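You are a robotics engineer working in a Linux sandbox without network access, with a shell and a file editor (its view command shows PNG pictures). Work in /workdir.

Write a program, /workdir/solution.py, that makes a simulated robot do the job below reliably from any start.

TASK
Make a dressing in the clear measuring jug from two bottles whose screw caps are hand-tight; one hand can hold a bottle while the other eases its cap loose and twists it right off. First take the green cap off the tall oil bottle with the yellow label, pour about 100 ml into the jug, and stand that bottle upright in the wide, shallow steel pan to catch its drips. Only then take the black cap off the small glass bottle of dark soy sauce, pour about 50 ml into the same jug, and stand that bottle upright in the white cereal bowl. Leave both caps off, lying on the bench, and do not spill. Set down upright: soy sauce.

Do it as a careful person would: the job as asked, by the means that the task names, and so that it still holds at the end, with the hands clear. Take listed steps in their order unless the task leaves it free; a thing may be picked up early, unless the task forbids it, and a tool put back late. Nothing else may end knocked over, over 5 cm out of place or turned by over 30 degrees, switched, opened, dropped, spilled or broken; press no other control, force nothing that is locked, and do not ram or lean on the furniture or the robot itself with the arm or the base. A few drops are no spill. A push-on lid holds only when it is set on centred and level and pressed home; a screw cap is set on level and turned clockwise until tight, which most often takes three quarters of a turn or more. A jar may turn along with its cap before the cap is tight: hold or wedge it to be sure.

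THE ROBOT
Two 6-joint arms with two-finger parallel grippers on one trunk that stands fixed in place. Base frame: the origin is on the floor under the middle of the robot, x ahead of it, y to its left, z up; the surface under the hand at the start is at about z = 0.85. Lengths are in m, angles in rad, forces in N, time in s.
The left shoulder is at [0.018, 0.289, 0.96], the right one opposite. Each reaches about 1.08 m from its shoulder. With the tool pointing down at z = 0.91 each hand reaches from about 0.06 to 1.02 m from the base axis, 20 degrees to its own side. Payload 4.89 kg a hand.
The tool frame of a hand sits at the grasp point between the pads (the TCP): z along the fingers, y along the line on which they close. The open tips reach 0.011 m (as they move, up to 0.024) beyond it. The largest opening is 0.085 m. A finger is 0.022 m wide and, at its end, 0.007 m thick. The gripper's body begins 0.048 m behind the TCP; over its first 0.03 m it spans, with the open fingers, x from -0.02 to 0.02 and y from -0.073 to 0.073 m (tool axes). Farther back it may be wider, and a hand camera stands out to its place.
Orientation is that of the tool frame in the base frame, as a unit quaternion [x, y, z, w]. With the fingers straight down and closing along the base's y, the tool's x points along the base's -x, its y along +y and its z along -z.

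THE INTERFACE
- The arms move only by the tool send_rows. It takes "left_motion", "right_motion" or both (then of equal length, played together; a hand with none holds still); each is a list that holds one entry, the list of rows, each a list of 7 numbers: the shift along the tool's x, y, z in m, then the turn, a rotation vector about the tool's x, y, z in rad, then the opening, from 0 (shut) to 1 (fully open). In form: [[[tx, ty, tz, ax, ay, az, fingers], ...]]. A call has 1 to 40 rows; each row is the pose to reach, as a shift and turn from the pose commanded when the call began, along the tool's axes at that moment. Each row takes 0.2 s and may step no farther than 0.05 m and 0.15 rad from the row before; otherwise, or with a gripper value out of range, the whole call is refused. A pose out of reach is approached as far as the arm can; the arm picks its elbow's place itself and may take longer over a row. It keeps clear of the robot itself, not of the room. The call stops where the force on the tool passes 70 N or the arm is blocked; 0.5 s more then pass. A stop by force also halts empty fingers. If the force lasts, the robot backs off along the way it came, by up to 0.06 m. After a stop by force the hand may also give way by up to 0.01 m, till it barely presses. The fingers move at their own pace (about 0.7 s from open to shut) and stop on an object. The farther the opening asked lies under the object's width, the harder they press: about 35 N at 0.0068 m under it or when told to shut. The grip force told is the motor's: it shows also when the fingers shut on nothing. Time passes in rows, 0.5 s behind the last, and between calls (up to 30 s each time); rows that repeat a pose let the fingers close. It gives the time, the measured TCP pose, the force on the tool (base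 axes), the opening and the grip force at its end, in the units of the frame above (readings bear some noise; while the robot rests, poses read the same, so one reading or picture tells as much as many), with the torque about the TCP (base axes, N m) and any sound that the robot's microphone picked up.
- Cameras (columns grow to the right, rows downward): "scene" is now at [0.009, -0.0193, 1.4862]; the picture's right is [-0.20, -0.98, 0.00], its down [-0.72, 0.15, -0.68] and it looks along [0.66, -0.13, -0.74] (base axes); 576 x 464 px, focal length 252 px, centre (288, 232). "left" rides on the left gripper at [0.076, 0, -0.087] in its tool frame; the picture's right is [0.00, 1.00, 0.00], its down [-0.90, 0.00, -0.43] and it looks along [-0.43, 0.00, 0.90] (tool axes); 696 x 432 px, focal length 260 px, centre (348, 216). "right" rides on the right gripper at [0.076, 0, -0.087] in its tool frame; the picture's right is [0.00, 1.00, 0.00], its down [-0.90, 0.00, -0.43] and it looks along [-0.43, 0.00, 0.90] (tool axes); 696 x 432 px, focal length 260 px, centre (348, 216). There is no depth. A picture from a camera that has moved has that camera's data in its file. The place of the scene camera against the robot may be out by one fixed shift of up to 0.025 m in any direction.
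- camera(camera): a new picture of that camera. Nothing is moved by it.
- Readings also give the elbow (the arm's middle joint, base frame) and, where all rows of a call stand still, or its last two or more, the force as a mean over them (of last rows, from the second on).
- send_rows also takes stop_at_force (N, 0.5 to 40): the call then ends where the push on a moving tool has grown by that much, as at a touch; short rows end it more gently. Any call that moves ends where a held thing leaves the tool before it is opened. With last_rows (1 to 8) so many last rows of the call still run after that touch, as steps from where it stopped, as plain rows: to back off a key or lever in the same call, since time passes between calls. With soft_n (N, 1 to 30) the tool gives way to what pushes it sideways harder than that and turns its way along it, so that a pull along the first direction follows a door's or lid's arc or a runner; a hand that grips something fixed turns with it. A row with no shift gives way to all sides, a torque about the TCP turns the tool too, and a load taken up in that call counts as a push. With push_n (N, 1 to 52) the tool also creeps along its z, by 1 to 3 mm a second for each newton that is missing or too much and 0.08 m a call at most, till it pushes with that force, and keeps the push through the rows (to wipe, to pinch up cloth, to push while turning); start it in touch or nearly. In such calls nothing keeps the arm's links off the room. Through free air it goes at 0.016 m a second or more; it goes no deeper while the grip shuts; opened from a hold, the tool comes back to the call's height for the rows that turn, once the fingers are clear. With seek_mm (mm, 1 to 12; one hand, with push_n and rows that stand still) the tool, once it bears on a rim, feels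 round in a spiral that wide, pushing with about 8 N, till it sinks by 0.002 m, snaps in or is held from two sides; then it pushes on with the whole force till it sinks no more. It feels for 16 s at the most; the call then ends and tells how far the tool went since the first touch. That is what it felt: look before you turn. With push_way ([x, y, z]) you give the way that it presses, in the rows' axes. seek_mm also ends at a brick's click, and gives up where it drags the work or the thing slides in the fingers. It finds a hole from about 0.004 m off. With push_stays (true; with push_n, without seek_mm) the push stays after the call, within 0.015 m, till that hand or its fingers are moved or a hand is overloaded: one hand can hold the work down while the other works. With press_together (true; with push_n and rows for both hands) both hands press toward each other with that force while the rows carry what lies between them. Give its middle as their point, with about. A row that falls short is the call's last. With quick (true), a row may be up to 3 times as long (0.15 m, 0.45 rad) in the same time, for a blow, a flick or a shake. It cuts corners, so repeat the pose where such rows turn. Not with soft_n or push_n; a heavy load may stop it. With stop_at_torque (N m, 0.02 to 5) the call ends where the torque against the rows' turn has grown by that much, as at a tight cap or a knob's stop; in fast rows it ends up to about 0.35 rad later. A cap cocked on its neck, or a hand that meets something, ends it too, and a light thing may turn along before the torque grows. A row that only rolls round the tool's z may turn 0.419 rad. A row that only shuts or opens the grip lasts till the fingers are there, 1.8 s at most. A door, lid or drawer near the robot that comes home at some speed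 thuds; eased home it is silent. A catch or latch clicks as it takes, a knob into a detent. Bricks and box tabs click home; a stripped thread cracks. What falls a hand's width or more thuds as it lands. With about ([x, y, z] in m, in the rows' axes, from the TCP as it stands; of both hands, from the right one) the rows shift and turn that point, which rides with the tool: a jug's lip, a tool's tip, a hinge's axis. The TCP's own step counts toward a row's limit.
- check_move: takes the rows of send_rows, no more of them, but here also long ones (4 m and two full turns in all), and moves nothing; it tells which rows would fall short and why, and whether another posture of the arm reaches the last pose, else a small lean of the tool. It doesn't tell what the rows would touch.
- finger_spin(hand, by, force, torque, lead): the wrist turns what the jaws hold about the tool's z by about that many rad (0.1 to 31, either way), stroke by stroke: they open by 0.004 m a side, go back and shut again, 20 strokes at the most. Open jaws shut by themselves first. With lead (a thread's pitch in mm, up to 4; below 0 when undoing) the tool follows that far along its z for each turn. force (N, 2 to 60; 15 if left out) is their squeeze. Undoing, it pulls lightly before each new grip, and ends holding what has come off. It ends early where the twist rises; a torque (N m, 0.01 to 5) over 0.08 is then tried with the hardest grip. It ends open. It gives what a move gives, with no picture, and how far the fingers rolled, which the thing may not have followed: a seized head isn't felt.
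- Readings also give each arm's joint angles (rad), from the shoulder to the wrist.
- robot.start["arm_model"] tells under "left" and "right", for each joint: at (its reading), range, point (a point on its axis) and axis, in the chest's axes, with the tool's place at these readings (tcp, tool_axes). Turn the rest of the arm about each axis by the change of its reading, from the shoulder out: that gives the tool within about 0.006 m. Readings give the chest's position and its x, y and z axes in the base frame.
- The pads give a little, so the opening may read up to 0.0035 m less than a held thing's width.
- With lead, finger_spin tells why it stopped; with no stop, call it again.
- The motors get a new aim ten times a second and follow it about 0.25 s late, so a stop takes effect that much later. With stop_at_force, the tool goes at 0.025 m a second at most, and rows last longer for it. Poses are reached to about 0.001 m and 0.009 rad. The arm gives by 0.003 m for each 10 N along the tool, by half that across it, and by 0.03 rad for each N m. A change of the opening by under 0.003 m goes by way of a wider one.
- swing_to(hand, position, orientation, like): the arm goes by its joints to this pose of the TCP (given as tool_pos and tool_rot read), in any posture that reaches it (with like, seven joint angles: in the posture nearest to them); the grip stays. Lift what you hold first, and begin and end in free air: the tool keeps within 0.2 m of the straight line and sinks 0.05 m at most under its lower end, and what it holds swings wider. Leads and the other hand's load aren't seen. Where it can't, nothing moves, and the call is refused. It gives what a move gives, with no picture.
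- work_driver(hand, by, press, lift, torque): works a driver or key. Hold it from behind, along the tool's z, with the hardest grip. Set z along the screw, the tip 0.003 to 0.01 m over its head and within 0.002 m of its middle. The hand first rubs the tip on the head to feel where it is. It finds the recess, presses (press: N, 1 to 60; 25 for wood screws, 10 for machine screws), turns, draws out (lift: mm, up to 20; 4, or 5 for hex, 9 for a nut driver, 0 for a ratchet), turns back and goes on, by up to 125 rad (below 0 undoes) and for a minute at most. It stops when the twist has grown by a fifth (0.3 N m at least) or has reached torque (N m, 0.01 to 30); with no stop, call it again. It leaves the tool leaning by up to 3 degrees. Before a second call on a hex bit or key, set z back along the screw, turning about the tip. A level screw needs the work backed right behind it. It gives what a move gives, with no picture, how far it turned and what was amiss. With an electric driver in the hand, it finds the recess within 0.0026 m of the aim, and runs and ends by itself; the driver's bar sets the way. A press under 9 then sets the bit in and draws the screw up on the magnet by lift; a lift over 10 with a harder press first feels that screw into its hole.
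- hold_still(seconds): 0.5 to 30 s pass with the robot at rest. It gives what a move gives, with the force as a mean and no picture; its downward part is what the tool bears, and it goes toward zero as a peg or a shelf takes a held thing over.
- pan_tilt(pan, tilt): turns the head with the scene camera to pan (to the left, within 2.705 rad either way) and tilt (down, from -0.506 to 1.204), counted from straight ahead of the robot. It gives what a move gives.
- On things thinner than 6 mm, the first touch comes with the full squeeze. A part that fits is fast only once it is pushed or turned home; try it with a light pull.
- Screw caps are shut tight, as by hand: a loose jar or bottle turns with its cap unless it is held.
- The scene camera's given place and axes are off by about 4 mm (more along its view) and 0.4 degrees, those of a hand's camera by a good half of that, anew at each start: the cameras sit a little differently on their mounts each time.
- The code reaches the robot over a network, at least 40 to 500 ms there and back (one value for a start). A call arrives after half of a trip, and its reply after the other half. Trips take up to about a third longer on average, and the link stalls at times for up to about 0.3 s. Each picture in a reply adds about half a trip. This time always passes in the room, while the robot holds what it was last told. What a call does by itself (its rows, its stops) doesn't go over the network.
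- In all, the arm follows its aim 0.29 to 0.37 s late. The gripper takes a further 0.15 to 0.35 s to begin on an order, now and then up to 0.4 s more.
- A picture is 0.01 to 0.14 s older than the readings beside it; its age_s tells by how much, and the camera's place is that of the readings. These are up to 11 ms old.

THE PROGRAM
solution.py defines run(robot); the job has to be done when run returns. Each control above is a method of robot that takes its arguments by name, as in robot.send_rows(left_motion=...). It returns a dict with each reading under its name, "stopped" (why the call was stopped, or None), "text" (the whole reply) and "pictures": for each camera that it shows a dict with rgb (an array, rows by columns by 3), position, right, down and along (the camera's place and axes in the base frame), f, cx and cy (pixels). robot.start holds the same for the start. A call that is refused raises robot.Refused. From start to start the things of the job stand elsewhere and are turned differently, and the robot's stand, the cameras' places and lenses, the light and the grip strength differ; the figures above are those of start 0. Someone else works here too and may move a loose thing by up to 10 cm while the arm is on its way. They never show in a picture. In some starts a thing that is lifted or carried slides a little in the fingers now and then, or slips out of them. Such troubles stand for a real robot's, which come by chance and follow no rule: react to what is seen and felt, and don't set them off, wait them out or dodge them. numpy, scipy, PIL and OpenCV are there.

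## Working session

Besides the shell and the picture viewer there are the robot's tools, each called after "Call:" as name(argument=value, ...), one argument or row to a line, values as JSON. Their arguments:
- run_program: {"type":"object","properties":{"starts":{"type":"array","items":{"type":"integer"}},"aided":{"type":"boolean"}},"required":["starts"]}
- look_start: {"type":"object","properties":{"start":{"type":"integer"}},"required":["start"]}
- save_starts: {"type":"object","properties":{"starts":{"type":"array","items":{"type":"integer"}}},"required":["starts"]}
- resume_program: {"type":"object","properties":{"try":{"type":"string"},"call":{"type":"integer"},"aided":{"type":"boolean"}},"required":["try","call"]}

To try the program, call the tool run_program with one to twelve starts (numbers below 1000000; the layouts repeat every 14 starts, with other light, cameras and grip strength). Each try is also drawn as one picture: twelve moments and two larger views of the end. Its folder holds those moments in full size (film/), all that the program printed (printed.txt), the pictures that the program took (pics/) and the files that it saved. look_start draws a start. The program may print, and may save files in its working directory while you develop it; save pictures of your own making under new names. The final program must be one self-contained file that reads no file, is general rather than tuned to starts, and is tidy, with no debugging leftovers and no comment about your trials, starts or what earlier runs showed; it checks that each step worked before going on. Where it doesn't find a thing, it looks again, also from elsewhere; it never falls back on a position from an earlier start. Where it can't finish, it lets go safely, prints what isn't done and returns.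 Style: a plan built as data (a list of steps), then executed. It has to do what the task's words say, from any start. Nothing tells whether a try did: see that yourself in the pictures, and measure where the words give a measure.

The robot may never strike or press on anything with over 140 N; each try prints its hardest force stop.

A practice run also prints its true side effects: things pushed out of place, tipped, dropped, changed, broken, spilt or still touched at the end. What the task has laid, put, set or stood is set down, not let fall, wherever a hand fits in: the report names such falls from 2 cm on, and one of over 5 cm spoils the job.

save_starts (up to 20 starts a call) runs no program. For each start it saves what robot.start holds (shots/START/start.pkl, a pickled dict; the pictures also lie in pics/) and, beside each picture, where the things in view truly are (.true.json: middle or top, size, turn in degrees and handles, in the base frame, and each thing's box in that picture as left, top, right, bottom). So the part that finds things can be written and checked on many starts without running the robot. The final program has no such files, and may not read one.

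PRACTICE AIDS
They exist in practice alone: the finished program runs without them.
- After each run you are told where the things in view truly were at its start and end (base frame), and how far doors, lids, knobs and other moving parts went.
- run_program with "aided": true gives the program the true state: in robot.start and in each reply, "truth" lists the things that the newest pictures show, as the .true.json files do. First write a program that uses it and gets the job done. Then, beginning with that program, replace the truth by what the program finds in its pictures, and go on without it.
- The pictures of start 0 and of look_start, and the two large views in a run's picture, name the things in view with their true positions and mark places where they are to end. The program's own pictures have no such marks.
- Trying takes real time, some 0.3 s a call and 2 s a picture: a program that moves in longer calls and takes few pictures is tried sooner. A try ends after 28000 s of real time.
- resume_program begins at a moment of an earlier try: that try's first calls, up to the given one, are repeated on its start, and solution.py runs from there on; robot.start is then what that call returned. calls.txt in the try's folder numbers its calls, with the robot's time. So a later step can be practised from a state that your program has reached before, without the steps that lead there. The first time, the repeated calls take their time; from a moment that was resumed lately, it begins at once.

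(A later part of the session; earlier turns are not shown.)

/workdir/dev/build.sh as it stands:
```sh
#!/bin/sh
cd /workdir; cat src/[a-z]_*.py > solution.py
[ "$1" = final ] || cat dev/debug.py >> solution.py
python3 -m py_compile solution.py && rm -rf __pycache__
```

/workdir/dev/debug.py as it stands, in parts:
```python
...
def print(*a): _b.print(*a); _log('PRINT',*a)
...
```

View /workdir/m1.png

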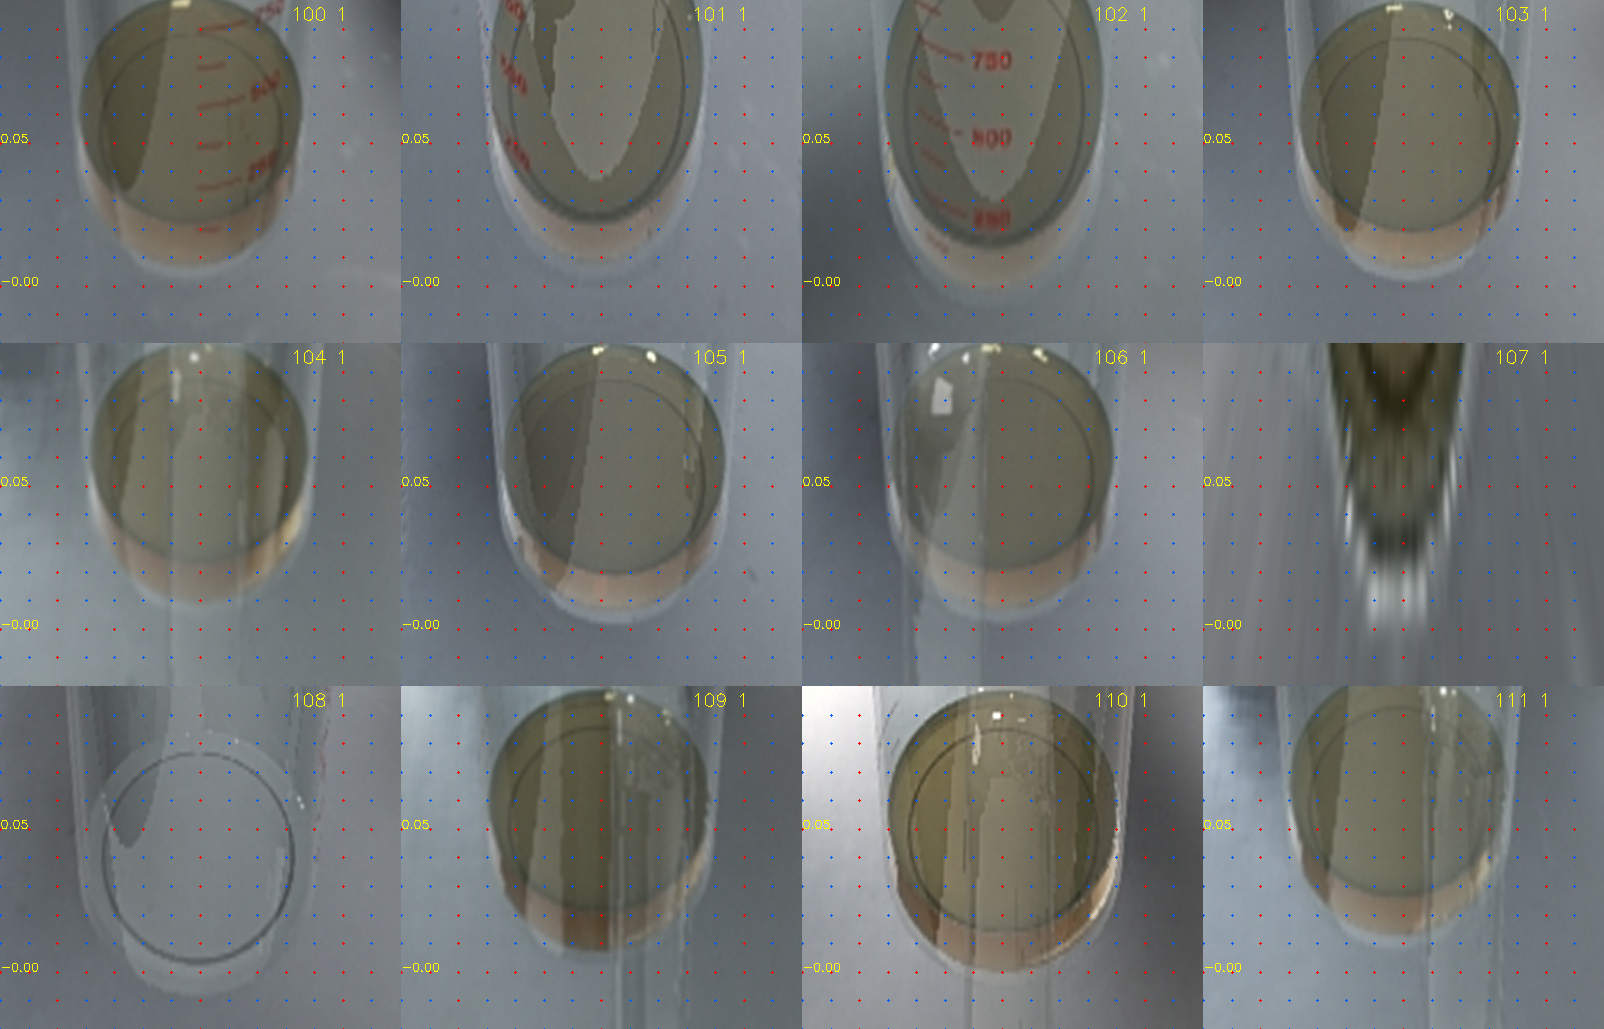

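View /workdir/m2.png

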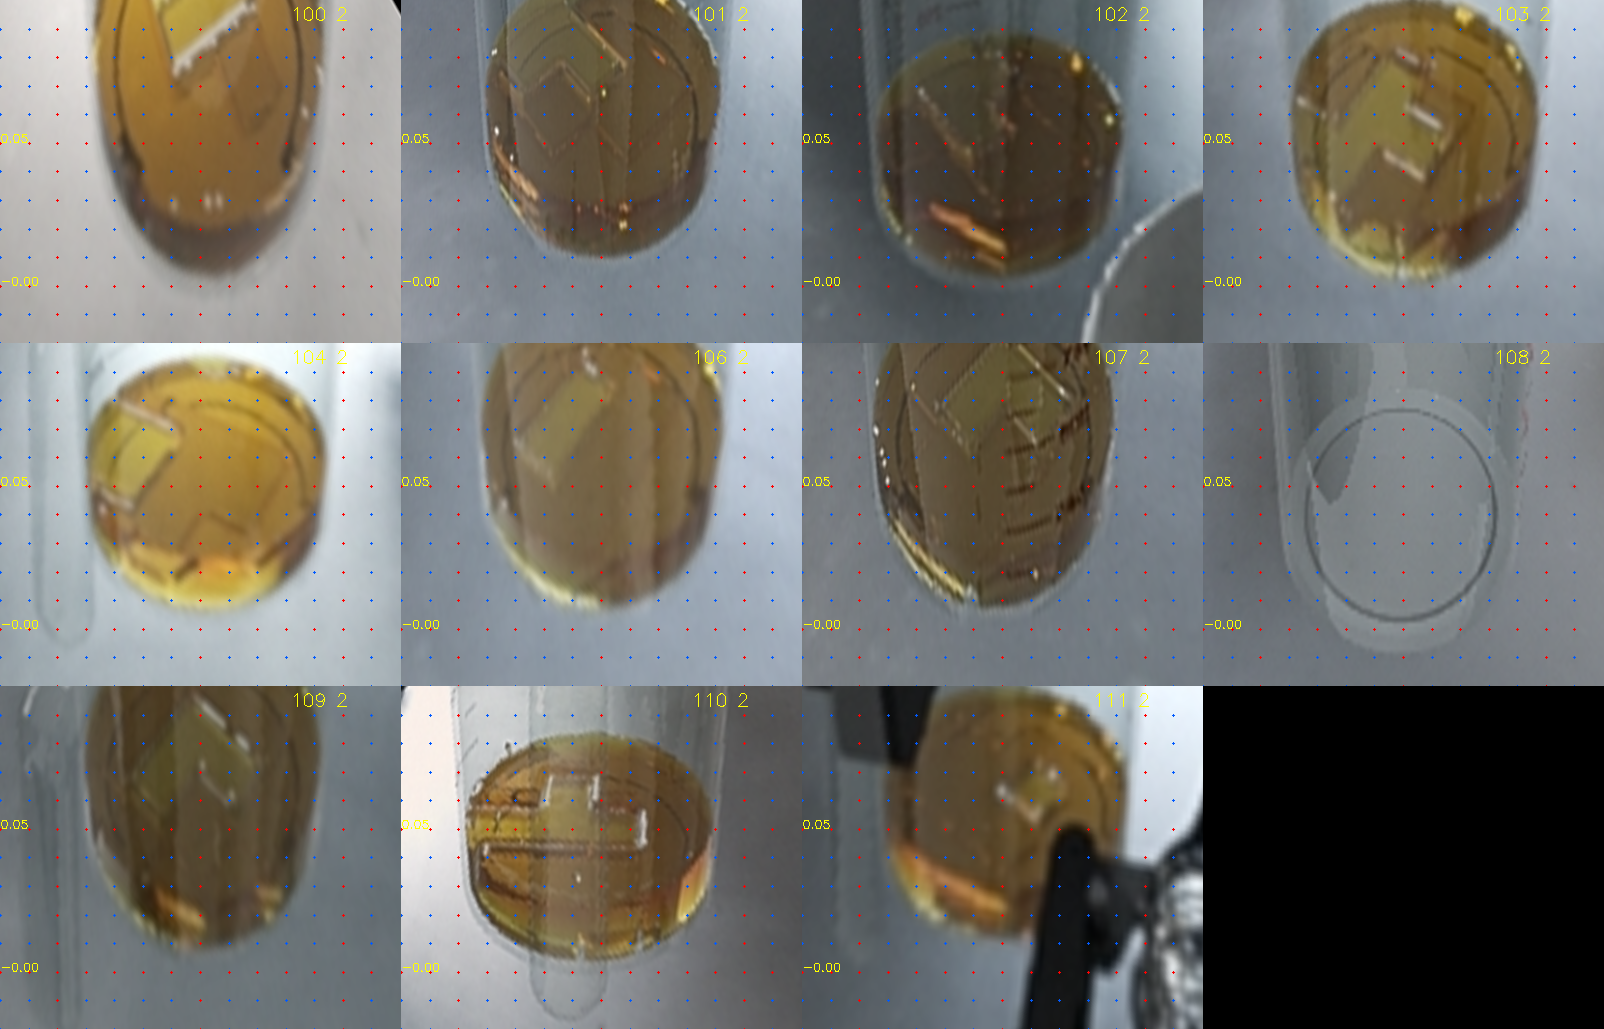

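```bash
cd /workdir && sh dev/build.sh final && awk 'length>120{print FILENAME": "FNR": "length}' solution.py; python3 -m pyflakes solution.py 2>&1 | head; grep -n "open(\|pickle\|truth" solution.py; diff final_v5.py solution.py; rm -rf src_v6; cp -r src src_v6; cp solution.py final_v6.py; md5sum solution.py
```

```text
python3.13: No module named pyflakes
33,34c33,37
< JOINT_LOW = np.array([-2.88, -1.09, 0.2, -1.08, -2.79, -2.98])
< JOINT_HIGH = np.array([2.88, 1.88, 2.57, 4.68, 2.79, 2.98])
---
> # The joints' ranges; the wrist (the fifth) is kept from folding the hand against the forearm.
> JOINT_LOW = np.array([-2.88, -1.09, 0.2, -1.08, -2.55, -2.98])
> JOINT_HIGH = np.array([2.88, 1.88, 2.57, 4.68, 2.55, 2.98])
> # Parts of the chain of balls that covers an arm, from the shoulder out.
> UPPER, ELBOW, OUTER, END = slice(0, 8), slice(5, 14), slice(14, None), slice(19, None)
35a39,40
> MAST = np.array([(-0.03, 0.0, z, 0.06) for z in np.arange(0.8, 1.6, 0.06)])
> COLUMNS = np.array([(SHOULDER[0], side * SHOULDER[1], z, 0.075) for side in (1, -1) for z in (0.84, 0.9, 0.96)])
152c157
<     chain = [(0.3 * knee - SIDE_OFFSET * left, knee - SIDE_OFFSET * left, 0.062, 6), (knee, first, 0.054, 11),
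---
>     chain = [(-SIDE_OFFSET * left, knee - SIDE_OFFSET * left, 0.062, 8), (knee, first, 0.054, 11),
165,171d169
< def trunk_balls():
<     """The mast and the two shoulder columns."""
<     mast = [(-0.03, 0.0, z, 0.06) for z in np.arange(0.8, 1.6, 0.06)]
<     columns = [(SHOULDER[0], side * SHOULDER[1], z, 0.075) for side in (1, -1) for z in (0.84, 0.9, 0.96)]
<     return np.array(mast + columns)
< 
< 
185,186c183,185
<     """For each set of an arm's balls, how far its outer part is from its upper arm and the trunk."""
<     return np.minimum(pair_gap(balls[:, :6], balls[:, 17:]), ball_gap(balls[:, 12:], trunk_balls()))
---
>     """For each set of an arm's balls, how far the arm is from meeting itself, the mast or a shoulder's column."""
>     outer = np.minimum(pair_gap(balls[:, UPPER], balls[:, END]), ball_gap(balls[:, OUTER], np.vstack([MAST, COLUMNS])))
>     return np.minimum(outer - 0.04, ball_gap(balls[:, ELBOW], MAST) + 0.02)
562c561,562
<     def __init__(self):
---
>     def __init__(self, barred):
>         self.barred = barred
586c586,587
<         rooms = [(balls[..., 2] - balls[..., 3]).min(axis=1) - bench, body_gap(balls) - 0.04, joint_gap(joints)]
---
>         rooms = [(balls[..., 2] - balls[..., 3]).min(axis=1) - bench, body_gap(balls), joint_gap(joints)]
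>         rooms += [0.2 * (abs(joints - barred).max(axis=1) - 0.1) for barred in self.barred[hand]]
670c671
<         hands = pair_gap(posture("left", grips[fit], bottle.width)[1], posture("right", tops[fit])[1][:, 17:])
---
>         hands = pair_gap(posture("left", grips[fit], bottle.width)[1], posture("right", tops[fit])[1][:, END])
820c821,822
<         self.dropped = {}           # over which place each lost load left the hand
---
>         self.dropped = {}                           # over which place each lost load left the hand
>         self.barred = {"left": [], "right": []}     # joint angles at which an arm could not go on
860c862
<         """Send the poses as rows; tell why the motion was stopped, if it was."""
---
>         """Send the poses as rows; tell why the motion was stopped, if it was. Else the arm must get there."""
868a871,874
>             missed = np.linalg.inv(self.pose(hand)) @ poses[count - 1]
>             if np.linalg.norm(missed[:3, 3]) > 0.012 or Rotation.from_matrix(missed[:3, :3]).magnitude() > 0.05:
>                 self.barred[hand].append(np.delete(self.state[hand + "_joint angles"], 2))
>                 raise Failed(f"the {hand} arm fell short")
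873c879
<         """Go through free air; the arm must get there."""
---
>         """Go through free air."""
875,876c881,882
<         if stopped or np.linalg.norm(self.pose(hand)[:3, 3] - corners[-1][:3, 3]) > 0.012:
<             raise Failed(f"the {hand} arm did not get through: {stopped or 'it fell short'}")
---
>         if stopped:
>             raise Failed(f"the {hand} arm did not get through: {stopped}")
986c992
<         self.scene = Scene()
---
>         self.scene = Scene(self.rig.barred)
1323c1329
<             dose.weigh(tilt, rig.state["clock"], seconds, weight)
---
>             dose.weigh(self.tilt(), rig.state["clock"], seconds, weight)
f4f0c824a3cad41c79322559d5c74921  solution.py
```

Call:
run_program(
  starts=[112,113,114,115,116,117,118,119,120,121,122,123],
)

```text
start 112: the program ran to its end; ended at 973 s after 255 calls; force stops 0; side effects: none; picture: runs/020_start112/film.png
truly, at the start (base frame, m): sunflower oil bottle middle [0.569, -0.087, 0.986], turned 86.0 degrees; measuring jug middle [0.47, -0.26, 0.922], turned -83.0 degrees; shallow pan top [0.78, 0.045, 0.854], turned -88.0 degrees; soy sauce bottle middle [0.553, 0.14, 0.941], turned 24.0 degrees; bowl top [0.642, -0.261, 0.858], turned 179.0 degrees; lid middle [0.569, -0.087, 1.117], turned 86.0 degrees; lid middle [0.553, 0.14, 1.027], turned 24.0 degrees; cereal bowl middle [0.642, -0.261, 0.884], turned 179.0 degrees
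truly, at the end (base frame, m): sunflower oil bottle middle [0.781, 0.048, 0.99], turned 102.0 degrees; measuring jug middle [0.47, -0.26, 0.922], turned -83.0 degrees; shallow pan top [0.78, 0.045, 0.854], turned -88.0 degrees; soy sauce bottle middle [0.643, -0.262, 0.949], turned -48.0 degrees; bowl top [0.642, -0.261, 0.858], turned 179.0 degrees; spray bottle trigger middle [0.87, 0.436, 1.075], turned to -0.0 degrees (shut 0.0, open 20.0); used noodle cup middle [0.57, 0.31, 0.902], turned -90.0 degrees; kitchen scale middle [0.66, 0.48, 0.859], turned -90.0 degrees
truly, parts that move: microwave power dial turns from 0 (shut) to 180 (open) degrees: 180 at the start, 180 to 180 on the way, 180 at the end; rice cooker heat dial turns from 210 (shut) to 0 (open) degrees: 210 at the start, 210 to 210 on the way, 210 at the end; spray bottle trigger turns from 0 (shut) to 20 (open) degrees: -0 at the start, -0 to -0 on the way, -0 at the end; left stock cupboard door turns from 0 (shut) to 108 (open) degrees: 0 at the start, 0 to 0 on the way, 0 at the end; kitchen scale tare button slides from 0 (shut) to 2 (open) mm: -0 at the start, -0 to -0 on the way, -0 at the end; kettle lid turns from 0 (shut) to 82 (open) degrees: -0 at the start, -0 to -0 on the way, -0 at the end; kettle switch turns from 0 (shut) to 14 (open) degrees: 0 at the start, 0 to 0 on the way, 0 at the end
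poured about 109 ml from the oil bottle
poured about 48 ml from the soy sauce bottle
the dressing is made

start 113: the program ran to its end; ended at 1051 s after 260 calls; force stops 0; side effects: none; picture: runs/020_start113/film.png
truly, at the start (base frame, m): sunflower oil bottle middle [0.591, 0.115, 0.986], turned -110.0 degrees; measuring jug middle [0.505, -0.318, 0.922], turned -74.0 degrees; shallow pan top [0.944, 0.115, 0.854], turned 44.0 degrees; soy sauce bottle middle [0.449, 0.171, 0.941], turned -108.0 degrees; bowl top [0.686, -0.267, 0.858], turned 91.0 degrees; lid middle [0.449, 0.171, 1.027], turned -108.0 degrees; lid middle [0.591, 0.115, 1.117], turned -110.0 degrees
truly, at the end (base frame, m): sunflower oil bottle middle [0.944, 0.115, 0.99], turned -88.0 degrees; measuring jug middle [0.505, -0.318, 0.922], turned -74.0 degrees; shallow pan top [0.944, 0.115, 0.854], turned 44.0 degrees; soy sauce bottle middle [0.685, -0.266, 0.949], turned -175.0 degrees; bowl top [0.686, -0.267, 0.858], turned 91.0 degrees; spray bottle trigger middle [0.92, 0.437, 1.075], turned to -0.0 degrees (shut 0.0, open 20.0); used noodle cup middle [0.62, 0.31, 0.902], turned -90.0 degrees
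truly, parts that move: rice cooker heat dial turns from 210 (shut) to 0 (open) degrees: 210 at the start, 210 to 210 on the way, 210 at the end; spray bottle trigger turns from 0 (shut) to 20 (open) degrees: -0 at the start, -0 to -0 on the way, -0 at the end; kitchen scale tare button slides from 0 (shut) to 2 (open) mm: -0 at the start, -0 to -0 on the way, -0 at the end; right stock cupboard door turns from 0 (shut) to 108 (open) degrees: 0 at the start, 0 to 0 on the way, 0 at the end; left stock cupboard door turns from 0 (shut) to 108 (open) degrees: 0 at the start, 0 to 0 on the way, 0 at the end; dial turns from 0 (shut) to 355 (open) degrees: 0 at the start, 0 to 0 on the way, 0 at the end; kettle lid turns from 0 (shut) to 82 (open) degrees: -0 at the start, -0 to -0 on the way, -0 at the end; kettle switch turns from 0 (shut) to 14 (open) degrees: 0 at the start, 0 to 0 on the way, 0 at the end
poured about 107 ml from the oil bottle
poured about 50 ml from the soy sauce bottle
the dressing is made

start 114: the program ran to its end; ended at 1071 s after 297 calls; force stops 0; side effects: none; picture: runs/020_start114/film.png
truly, at the start (base frame, m): sunflower oil bottle middle [0.536, 0.1, 0.986], turned 109.0 degrees; measuring jug middle [0.535, -0.36, 0.922], turned -7.0 degrees; shallow pan top [0.781, 0.073, 0.854], turned -30.0 degrees; soy sauce bottle middle [0.36, 0.231, 0.941], turned 147.0 degrees; bowl top [0.635, -0.152, 0.858], turned 90.0 degrees; lid middle [0.36, 0.231, 1.027], turned 147.0 degrees; lid middle [0.536, 0.1, 1.117], turned 109.0 degrees; cereal bowl middle [0.635, -0.152, 0.884], turned 90.0 degrees; rice cooker heat dial middle [0.773, -0.27, 0.902], turned to 210.0 degrees (shut 210.0, open 0.0); rice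 cooker lid middle [0.903, -0.27, 1.065], turned -90.0 degrees; mug middle [0.68, -0.52, 0.897], turned -120.0 degrees
truly, at the end (base frame, m): sunflower oil bottle middle [0.778, 0.075, 0.99], turned 176.0 degrees; measuring jug middle [0.535, -0.36, 0.922], turned -7.0 degrees; soy sauce bottle middle [0.635, -0.151, 0.949], turned 103.0 degrees; bowl top [0.635, -0.152, 0.858], turned 91.0 degrees; spray bottle trigger middle [0.87, 0.437, 1.075], turned to -0.0 degrees (shut 0.0, open 20.0); lid middle [0.401, -0.451, 0.859], turned 169.0 degrees; used noodle cup middle [0.57, 0.31, 0.902], turned -90.0 degrees; kitchen scale middle [0.66, 0.48, 0.859], turned -90.0 degrees
truly, parts that move: rice cooker heat dial turns from 210 (shut) to 0 (open) degrees: 210 at the start, 210 to 210 on the way, 210 at the end; microwave power dial turns from 0 (shut) to 180 (open) degrees: 180 at the start, 180 to 180 on the way, 180 at the end; spray bottle trigger turns from 0 (shut) to 20 (open) degrees: -0 at the start, -0 to -0 on the way, -0 at the end; kitchen scale tare button slides from 0 (shut) to 2 (open) mm: -0 at the start, -0 to -0 on the way, -0 at the end; kettle switch turns from 0 (shut) to 14 (open) degrees: 0 at the start, 0 to 0 on the way, 0 at the end; right stock cupboard door turns from 0 (shut) to 108 (open) degrees: 0 at the start, 0 to 0 on the way, 0 at the end; kettle lid turns from 0 (shut) to 82 (open) degrees: -0 at the start, -0 to -0 on the way, -0 at the end; dial turns from 0 (shut) to 355 (open) degrees: 0 at the start, 0 to 0 on the way, 0 at the end
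poured about 98 ml from the oil bottle
poured about 48 ml from the soy sauce bottle
the dressing is made

start 115: the program ran to its end; ended at 1043 s after 281 calls; force stops 0; side effects: none; picture: runs/020_start115/film.png
truly, at the start (base frame, m): sunflower oil bottle middle [0.509, 0.105, 0.986], turned -125.0 degrees; measuring jug middle [0.453, -0.314, 0.922], turned -98.0 degrees; shallow pan top [0.722, 0.079, 0.854], turned 8.0 degrees; soy sauce bottle middle [0.276, 0.145, 0.941], turned -167.0 degrees; bowl top [0.664, -0.245, 0.858], turned -172.0 degrees; lid middle [0.509, 0.105, 1.117], turned -125.0 degrees; lid middle [0.276, 0.145, 1.027], turned -167.0 degrees; used noodle cup middle [0.57, 0.31, 0.902], turned -90.0 degrees; cereal bowl middle [0.664, -0.245, 0.884], turned -172.0 degrees
truly, at the end (base frame, m): sunflower oil bottle middle [0.725, 0.074, 0.99], turned -86.0 degrees; measuring jug middle [0.453, -0.314, 0.922], turned -98.0 degrees; shallow pan top [0.722, 0.079, 0.854], turned 8.0 degrees; soy sauce bottle middle [0.666, -0.244, 0.949], turned -179.0 degrees; bowl top [0.664, -0.245, 0.858], turned -172.0 degrees; spray bottle trigger middle [0.87, 0.436, 1.075], turned to -0.0 degrees (shut 0.0, open 20.0); used noodle cup middle [0.57, 0.31, 0.902], turned -90.0 degrees; kitchen scale middle [0.66, 0.48, 0.859], turned -90.0 degrees
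truly, parts that move: microwave power dial turns from 0 (shut) to 180 (open) degrees: 180 at the start, 180 to 180 on the way, 180 at the end; rice cooker heat dial turns from 210 (shut) to 0 (open) degrees: 210 at the start, 210 to 210 on the way, 210 at the end; spray bottle trigger turns from 0 (shut) to 20 (open) degrees: -0 at the start, -0 to -0 on the way, -0 at the end; kitchen scale tare button slides from 0 (shut) to 2 (open) mm: -0 at the start, -0 to -0 on the way, -0 at the end; kettle lid turns from 0 (shut) to 82 (open) degrees: -0 at the start, -0 to -0 on the way, -0 at the end; kettle switch turns from 0 (shut) to 14 (open) degrees: 0 at the start, 0 to 0 on the way, 0 at the end
poured about 98 ml from the oil bottle
poured about 48 ml from the soy sauce bottle
the dressing is made

start 116: the program ran to its end; ended at 1060 s after 268 calls; force stops 0; side effects: none; picture: runs/020_start116/film.png
truly, at the start (base frame, m): sunflower oil bottle middle [0.614, 0.089, 0.986], turned -93.0 degrees; measuring jug middle [0.538, -0.275, 0.922], turned -96.0 degrees; shallow pan top [0.881, 0.24, 0.854], turned 148.0 degrees; soy sauce bottle middle [0.484, 0.339, 0.941], turned 12.0 degrees; lid middle [0.484, 0.339, 1.027], turned 12.0 degrees; lid middle [0.614, 0.089, 1.117], turned -93.0 degrees; used noodle cup middle [0.62, 0.36, 0.902], turned -90.0 degrees
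truly, at the end (base frame, m): sunflower oil bottle middle [0.882, 0.237, 0.99], turned -76.0 degrees; measuring jug middle [0.538, -0.275, 0.922], turned -96.0 degrees; shallow pan top [0.881, 0.24, 0.854], turned 148.0 degrees; soy sauce bottle middle [0.72, -0.276, 0.949], turned -60.0 degrees; bowl top [0.719, -0.277, 0.858], turned -76.0 degrees; spray bottle trigger middle [0.92, 0.486, 1.075], turned to -0.0 degrees (shut 0.0, open 20.0); used noodle cup middle [0.62, 0.36, 0.902], turned -90.0 degrees
truly, parts that move: spray bottle trigger turns from 0 (shut) to 20 (open) degrees: -0 at the start, -0 to -0 on the way, -0 at the end; kitchen scale tare button slides from 0 (shut) to 2 (open) mm: -0 at the start, -0 to -0 on the way, -0 at the end; rice cooker heat dial turns from 210 (shut) to 0 (open) degrees: 210 at the start, 210 to 210 on the way, 210 at the end; dial turns from 0 (shut) to 355 (open) degrees: 0 at the start, 0 to 0 on the way, 0 at the end; kettle lid turns from 0 (shut) to 82 (open) degrees: -0 at the start, -0 to -0 on the way, -0 at the end; kettle switch turns from 0 (shut) to 14 (open) degrees: 0 at the start, 0 to 0 on the way, 0 at the end
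poured about 99 ml from the oil bottle
poured about 51 ml from the soy sauce bottle
the dressing is made

start 117: the program ran to its end; ended at 1096 s after 309 calls; force stops 0; side effects: none; picture: runs/020_start117/film.png
truly, at the start (base frame, m): sunflower oil bottle middle [0.48, 0.107, 0.986], turned 80.0 degrees; measuring jug middle [0.446, -0.166, 0.922], turned 177.0 degrees; shallow pan top [0.72, 0.188, 0.854], turned -45.0 degrees; soy sauce bottle middle [0.381, 0.286, 0.941], turned -85.0 degrees; bowl top [0.661, -0.177, 0.858], turned 46.0 degrees; lid middle [0.48, 0.107, 1.117], turned 80.0 degrees; lid middle [0.381, 0.286, 1.027], turned -85.0 degrees; used noodle cup middle [0.57, 0.41, 0.902], turned -90.0 degrees
truly, at the end (base frame, m): sunflower oil bottle middle [0.726, 0.183, 0.99], turned 106.0 degrees; measuring jug middle [0.446, -0.166, 0.922], turned 177.0 degrees; shallow pan top [0.72, 0.188, 0.854], turned -45.0 degrees; soy sauce bottle middle [0.662, -0.176, 0.949], turned -156.0 degrees; spray bottle trigger middle [0.87, 0.536, 1.075], turned to -0.0 degrees (shut 0.0, open 20.0); used noodle cup middle [0.57, 0.41, 0.902], turned -90.0 degrees; lid middle [0.499, -0.45, 0.859], turned 78.0 degrees
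truly, parts that move: spray bottle trigger turns from 0 (shut) to 20 (open) degrees: -0 at the start, -0 to -0 on the way, -0 at the end; kettle lid turns from 0 (shut) to 82 (open) degrees: -0 at the start, -0 to -0 on the way, -0 at the end; rice cooker heat dial turns from 210 (shut) to 0 (open) degrees: 210 at the start, 210 to 210 on the way, 210 at the end; kettle switch turns from 0 (shut) to 14 (open) degrees: 0 at the start, 0 to 0 on the way, 0 at the end; top chest drawer slides from 0 (shut) to 595 (open) mm: 0 at the start, 0 to 0 on the way, 0 at the end; kitchen scale tare button slides from 0 (shut) to 2 (open) mm: -0 at the start, -0 to -0 on the way, -0 at the end
poured about 105 ml from the oil bottle
poured about 49 ml from the soy sauce bottle
the dressing is made

start 118: the program ran to its end; ended at 1178 s after 304 calls; force stops 0; side effects: none; picture: runs/020_start118/film.png
truly, at the start (base frame, m): sunflower oil bottle middle [0.523, 0.018, 0.986], turned -119.0 degrees; measuring jug middle [0.511, -0.147, 0.922], turned -89.0 degrees; shallow pan top [0.92, 0.227, 0.854], turned 174.0 degrees; soy sauce bottle middle [0.489, 0.301, 0.941], turned -35.0 degrees; bowl top [0.683, -0.055, 0.858], turned -86.0 degrees; lid middle [0.523, 0.018, 1.117], turned -119.0 degrees; lid middle [0.489, 0.301, 1.027], turned -35.0 degrees
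truly, at the end (base frame, m): sunflower oil bottle middle [0.917, 0.214, 0.99], turned -82.0 degrees; measuring jug middle [0.511, -0.147, 0.922], turned -89.0 degrees; soy sauce bottle middle [0.681, -0.057, 0.949], turned -93.0 degrees; bowl top [0.683, -0.055, 0.858], turned -86.0 degrees; spray bottle trigger middle [0.87, 0.537, 1.075], turned to -0.0 degrees (shut 0.0, open 20.0); used noodle cup middle [0.57, 0.41, 0.902], turned -90.0 degrees
truly, parts that move: spray bottle trigger turns from 0 (shut) to 20 (open) degrees: -0 at the start, -0 to -0 on the way, -0 at the end; kettle lid turns from 0 (shut) to 82 (open) degrees: -0 at the start, -0 to -0 on the way, -0 at the end; rice cooker heat dial turns from 210 (shut) to 0 (open) degrees: 210 at the start, 210 to 210 on the way, 210 at the end; left stock cupboard door turns from 0 (shut) to 108 (open) degrees: 0 at the start, 0 to 0 on the way, 0 at the end; dial turns from 0 (shut) to 355 (open) degrees: 0 at the start, 0 to 0 on the way, 0 at the end; kitchen scale tare button slides from 0 (shut) to 2 (open) mm: -0 at the start, -0 to -0 on the way, -0 at the end
poured about 99 ml from the oil bottle
poured about 50 ml from the soy sauce bottle
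the dressing is made

start 119: the program ran to its end; ended at 1041 s after 275 calls; force stops 0; side effects: none; picture: runs/020_start119/film.png
truly, at the start (base frame, m): sunflower oil bottle middle [0.513, 0.04, 0.986], turned 69.0 degrees; measuring jug middle [0.495, -0.193, 0.922], turned -176.0 degrees; shallow pan top [0.798, 0.135, 0.854], turned -41.0 degrees; soy sauce bottle middle [0.346, 0.149, 0.941], turned -128.0 degrees; bowl top [0.716, -0.263, 0.858], turned 135.0 degrees; lid middle [0.513, 0.04, 1.117], turned 69.0 degrees; lid middle [0.346, 0.149, 1.027], turned -128.0 degrees
truly, at the end (base frame, m): sunflower oil bottle middle [0.8, 0.135, 0.99], turned 101.0 degrees; measuring jug middle [0.495, -0.193, 0.922], turned -176.0 degrees; shallow pan top [0.798, 0.135, 0.854], turned -41.0 degrees; soy sauce bottle middle [0.72, -0.261, 0.949], turned 161.0 degrees; bowl top [0.716, -0.263, 0.858], turned 135.0 degrees; spray bottle trigger middle [0.92, 0.486, 1.075], turned to -0.0 degrees (shut 0.0, open 20.0); used noodle cup middle [0.62, 0.36, 0.902], turned -90.0 degrees
truly, parts that move: spray bottle trigger turns from 0 (shut) to 20 (open) degrees: -0 at the start, -0 to -0 on the way, -0 at the end; kitchen scale tare button slides from 0 (shut) to 2 (open) mm: -0 at the start, -0 to -0 on the way, -0 at the end; rice cooker heat dial turns from 210 (shut) to 0 (open) degrees: 210 at the start, 210 to 210 on the way, 210 at the end; left stock cupboard door turns from 0 (shut) to 108 (open) degrees: 0 at the start, 0 to 0 on the way, 0 at the end; kettle lid turns from 0 (shut) to 82 (open) degrees: -0 at the start, -0 to -0 on the way, -0 at the end; kettle switch turns from 0 (shut) to 14 (open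) degrees: 0 at the start, 0 to 0 on the way, 0 at the end
poured about 99 ml from the oil bottle
poured about 48 ml from the soy sauce bottle
the dressing is made

start 120: the program ran to its end; ended at 983 s after 262 calls; force stops 0; side effects: none; picture: runs/020_start120/film.png
truly, at the start (base frame, m): sunflower oil bottle middle [0.637, 0.172, 0.986], turned 86.0 degrees; measuring jug middle [0.52, -0.19, 0.922], turned -129.0 degrees; shallow pan top [0.935, 0.315, 0.854], turned 19.0 degrees; soy sauce bottle middle [0.398, 0.216, 0.941], turned -143.0 degrees; bowl top [0.72, -0.12, 0.858], turned -90.0 degrees; lid middle [0.398, 0.216, 1.027], turned -143.0 degrees; lid middle [0.637, 0.172, 1.117], turned 86.0 degrees
truly, at the end (base frame, m): sunflower oil bottle middle [0.935, 0.315, 0.99], turned 121.0 degrees; measuring jug middle [0.52, -0.19, 0.922], turned -129.0 degrees; shallow pan top [0.935, 0.315, 0.854], turned 19.0 degrees; soy sauce bottle middle [0.721, -0.12, 0.949], turned 158.0 degrees; bowl top [0.72, -0.12, 0.858], turned -90.0 degrees; used noodle cup middle [0.62, 0.41, 0.902], turned -90.0 degrees; spray bottle trigger middle [0.92, 0.536, 1.075], turned to -0.0 degrees (shut 0.0, open 20.0)
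truly, parts that move: kettle lid turns from 0 (shut) to 82 (open) degrees: -0 at the start, -0 to -0 on the way, -0 at the end; spray bottle trigger turns from 0 (shut) to 20 (open) degrees: -0 at the start, -0 to -0 on the way, -0 at the end; kitchen scale tare button slides from 0 (shut) to 2 (open) mm: -0 at the start, -0 to -0 on the way, -0 at the end; rice cooker heat dial turns from 210 (shut) to 0 (open) degrees: 210 at the start, 210 to 210 on the way, 210 at the end; right stock cupboard door turns from 0 (shut) to 108 (open) degrees: 0 at the start, 0 to 0 on the way, 0 at the end; dial turns from 0 (shut) to 355 (open) degrees: 0 at the start, 0 to 0 on the way, 0 at the end; kettle switch turns from 0 (shut) to 14 (open) degrees: 0 at the start, 0 to 0 on the way, 0 at the end
poured about 101 ml from the oil bottle
poured about 49 ml from the soy sauce bottle
the dressing is made

start 121: the program ran to its end; ended at 999 s after 266 calls; force stops 0; side effects: none; picture: runs/020_start121/film.png
truly, at the start (base frame, m): sunflower oil bottle middle [0.594, 0.118, 0.986], turned 21.0 degrees; measuring jug middle [0.529, -0.337, 0.922], turned 70.0 degrees; shallow pan top [0.793, 0.15, 0.854], turned 18.0 degrees; soy sauce bottle middle [0.388, 0.232, 0.941], turned 180.0 degrees; bowl top [0.725, -0.253, 0.858], turned -175.0 degrees; lid middle [0.388, 0.232, 1.027], turned 180.0 degrees; lid middle [0.594, 0.118, 1.117], turned 21.0 degrees; used noodle cup middle [0.62, 0.31, 0.902], turned -90.0 degrees
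truly, at the end (base frame, m): sunflower oil bottle middle [0.795, 0.147, 0.99], turned 12.0 degrees; measuring jug middle [0.529, -0.337, 0.922], turned 70.0 degrees; shallow pan top [0.793, 0.15, 0.854], turned 18.0 degrees; soy sauce bottle middle [0.728, -0.252, 0.949], turned 131.0 degrees; bowl top [0.725, -0.253, 0.858], turned -175.0 degrees; spray bottle trigger middle [0.92, 0.436, 1.075], turned to -0.0 degrees (shut 0.0, open 20.0); used noodle cup middle [0.62, 0.31, 0.902], turned -90.0 degrees
truly, parts that move: rice cooker heat dial turns from 210 (shut) to 0 (open) degrees: 210 at the start, 210 to 210 on the way, 210 at the end; spray bottle trigger turns from 0 (shut) to 20 (open) degrees: -0 at the start, -0 to -0 on the way, -0 at the end; kitchen scale tare button slides from 0 (shut) to 2 (open) mm: -0 at the start, -0 to -0 on the way, -0 at the end; kettle lid turns from 0 (shut) to 82 (open) degrees: -0 at the start, -0 to -0 on the way, -0 at the end; kettle switch turns from 0 (shut) to 14 (open) degrees: 0 at the start, 0 to 0 on the way, 0 at the end; dial turns from 0 (shut) to 355 (open) degrees: 0 at the start, 0 to 0 on the way, 0 at the end
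poured about 100 ml from the oil bottle
poured about 48 ml from the soy sauce bottle
the dressing is made

start 122: the program ran to its end; ended at 1165 s after 287 calls; force stops 0; side effects: none; picture: runs/020_start122/film.png
truly, at the start (base frame, m): sunflower oil bottle middle [0.522, 0.121, 0.986], turned -107.0 degrees; measuring jug middle [0.472, -0.153, 0.922], turned 50.0 degrees; shallow pan top [0.757, 0.155, 0.854], turned 97.0 degrees; soy sauce bottle middle [0.384, 0.248, 0.941], turned -59.0 degrees; bowl top [0.67, -0.17, 0.858], turned -90.0 degrees; lid middle [0.522, 0.121, 1.117], turned -107.0 degrees; lid middle [0.384, 0.248, 1.027], turned -59.0 degrees; used noodle cup middle [0.57, 0.36, 0.902], turned -90.0 degrees
truly, at the end (base frame, m): sunflower oil bottle middle [0.759, 0.147, 0.99], turned -83.0 degrees; measuring jug middle [0.472, -0.153, 0.922], turned 50.0 degrees; shallow pan top [0.757, 0.155, 0.854], turned 97.0 degrees; soy sauce bottle middle [0.674, -0.168, 0.949], turned -113.0 degrees; bowl top [0.67, -0.17, 0.858], turned -90.0 degrees; spray bottle trigger middle [0.87, 0.487, 1.075], turned to -0.0 degrees (shut 0.0, open 20.0); used noodle cup middle [0.57, 0.36, 0.902], turned -90.0 degrees; lid middle [0.499, -0.4, 0.859], turned -89.0 degrees
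truly, parts that move: kettle lid turns from 0 (shut) to 82 (open) degrees: -0 at the start, -0 to -0 on the way, -0 at the end; rice cooker heat dial turns from 210 (shut) to 0 (open) degrees: 210 at the start, 210 to 210 on the way, 210 at the end; spray bottle trigger turns from 0 (shut) to 20 (open) degrees: -0 at the start, -0 to -0 on the way, -0 at the end; kitchen scale tare button slides from 0 (shut) to 2 (open) mm: -0 at the start, -0 to -0 on the way, -0 at the end; kettle switch turns from 0 (shut) to 14 (open) degrees: 0 at the start, 0 to 0 on the way, 0 at the end
poured about 99 ml from the oil bottle
poured about 48 ml from the soy sauce bottle
the dressing is made

start 123: the program ran to its end; ended at 1058 s after 283 calls; force stops 0; side effects: none; picture: runs/020_start123/film.png
truly, at the start (base frame, m): sunflower oil bottle middle [0.512, -0.03, 0.986], turned 28.0 degrees; measuring jug middle [0.477, -0.294, 0.922], turned -81.0 degrees; shallow pan top [0.818, 0.121, 0.854], turned -16.0 degrees; soy sauce bottle middle [0.48, 0.232, 0.941], turned -56.0 degrees; bowl top [0.662, -0.198, 0.858], turned 96.0 degrees; lid middle [0.48, 0.232, 1.027], turned -56.0 degrees; lid middle [0.512, -0.03, 1.117], turned 28.0 degrees; used noodle cup middle [0.57, 0.31, 0.902], turned -90.0 degrees; kitchen scale tare button middle [0.574, 0.425, 0.869], slid to -0.0 (shut 0.0, open 0.002)
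truly, at the end (base frame, m): sunflower oil bottle middle [0.817, 0.119, 0.99], turned 16.0 degrees; measuring jug middle [0.477, -0.294, 0.922], turned -81.0 degrees; soy sauce bottle middle [0.657, -0.198, 0.949], turned -95.0 degrees; bowl top [0.662, -0.198, 0.858], turned 96.0 degrees; spray bottle trigger middle [0.87, 0.437, 1.075], turned to -0.0 degrees (shut 0.0, open 20.0); used noodle cup middle [0.57, 0.31, 0.902], turned -90.0 degrees; kitchen scale tare button middle [0.574, 0.425, 0.869], slid to -0.0 (shut 0.0, open 0.002); kitchen scale middle [0.66, 0.48, 0.859], turned -90.0 degrees
truly, parts that move: kitchen scale tare button slides from 0 (shut) to 2 (open) mm: -0 at the start, -0 to -0 on the way, -0 at the end; microwave power dial turns from 0 (shut) to 180 (open) degrees: 180 at the start, 180 to 180 on the way, 180 at the end; rice cooker heat dial turns from 210 (shut) to 0 (open) degrees: 210 at the start, 210 to 210 on the way, 210 at the end; spray bottle trigger turns from 0 (shut) to 20 (open) degrees: -0 at the start, -0 to -0 on the way, -0 at the end; left stock cupboard door turns from 0 (shut) to 108 (open) degrees: 0 at the start, 0 to 0 on the way, 0 at the end; kettle lid turns from 0 (shut) to 82 (open) degrees: -0 at the start, -0 to -0 on the way, -0 at the end; kettle switch turns from 0 (shut) to 14 (open) degrees: 0 at the start, 0 to 0 on the way, 0 at the end
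poured about 99 ml from the oil bottle
poured about 50 ml from the soy sauce bottle
the dressing is made
```

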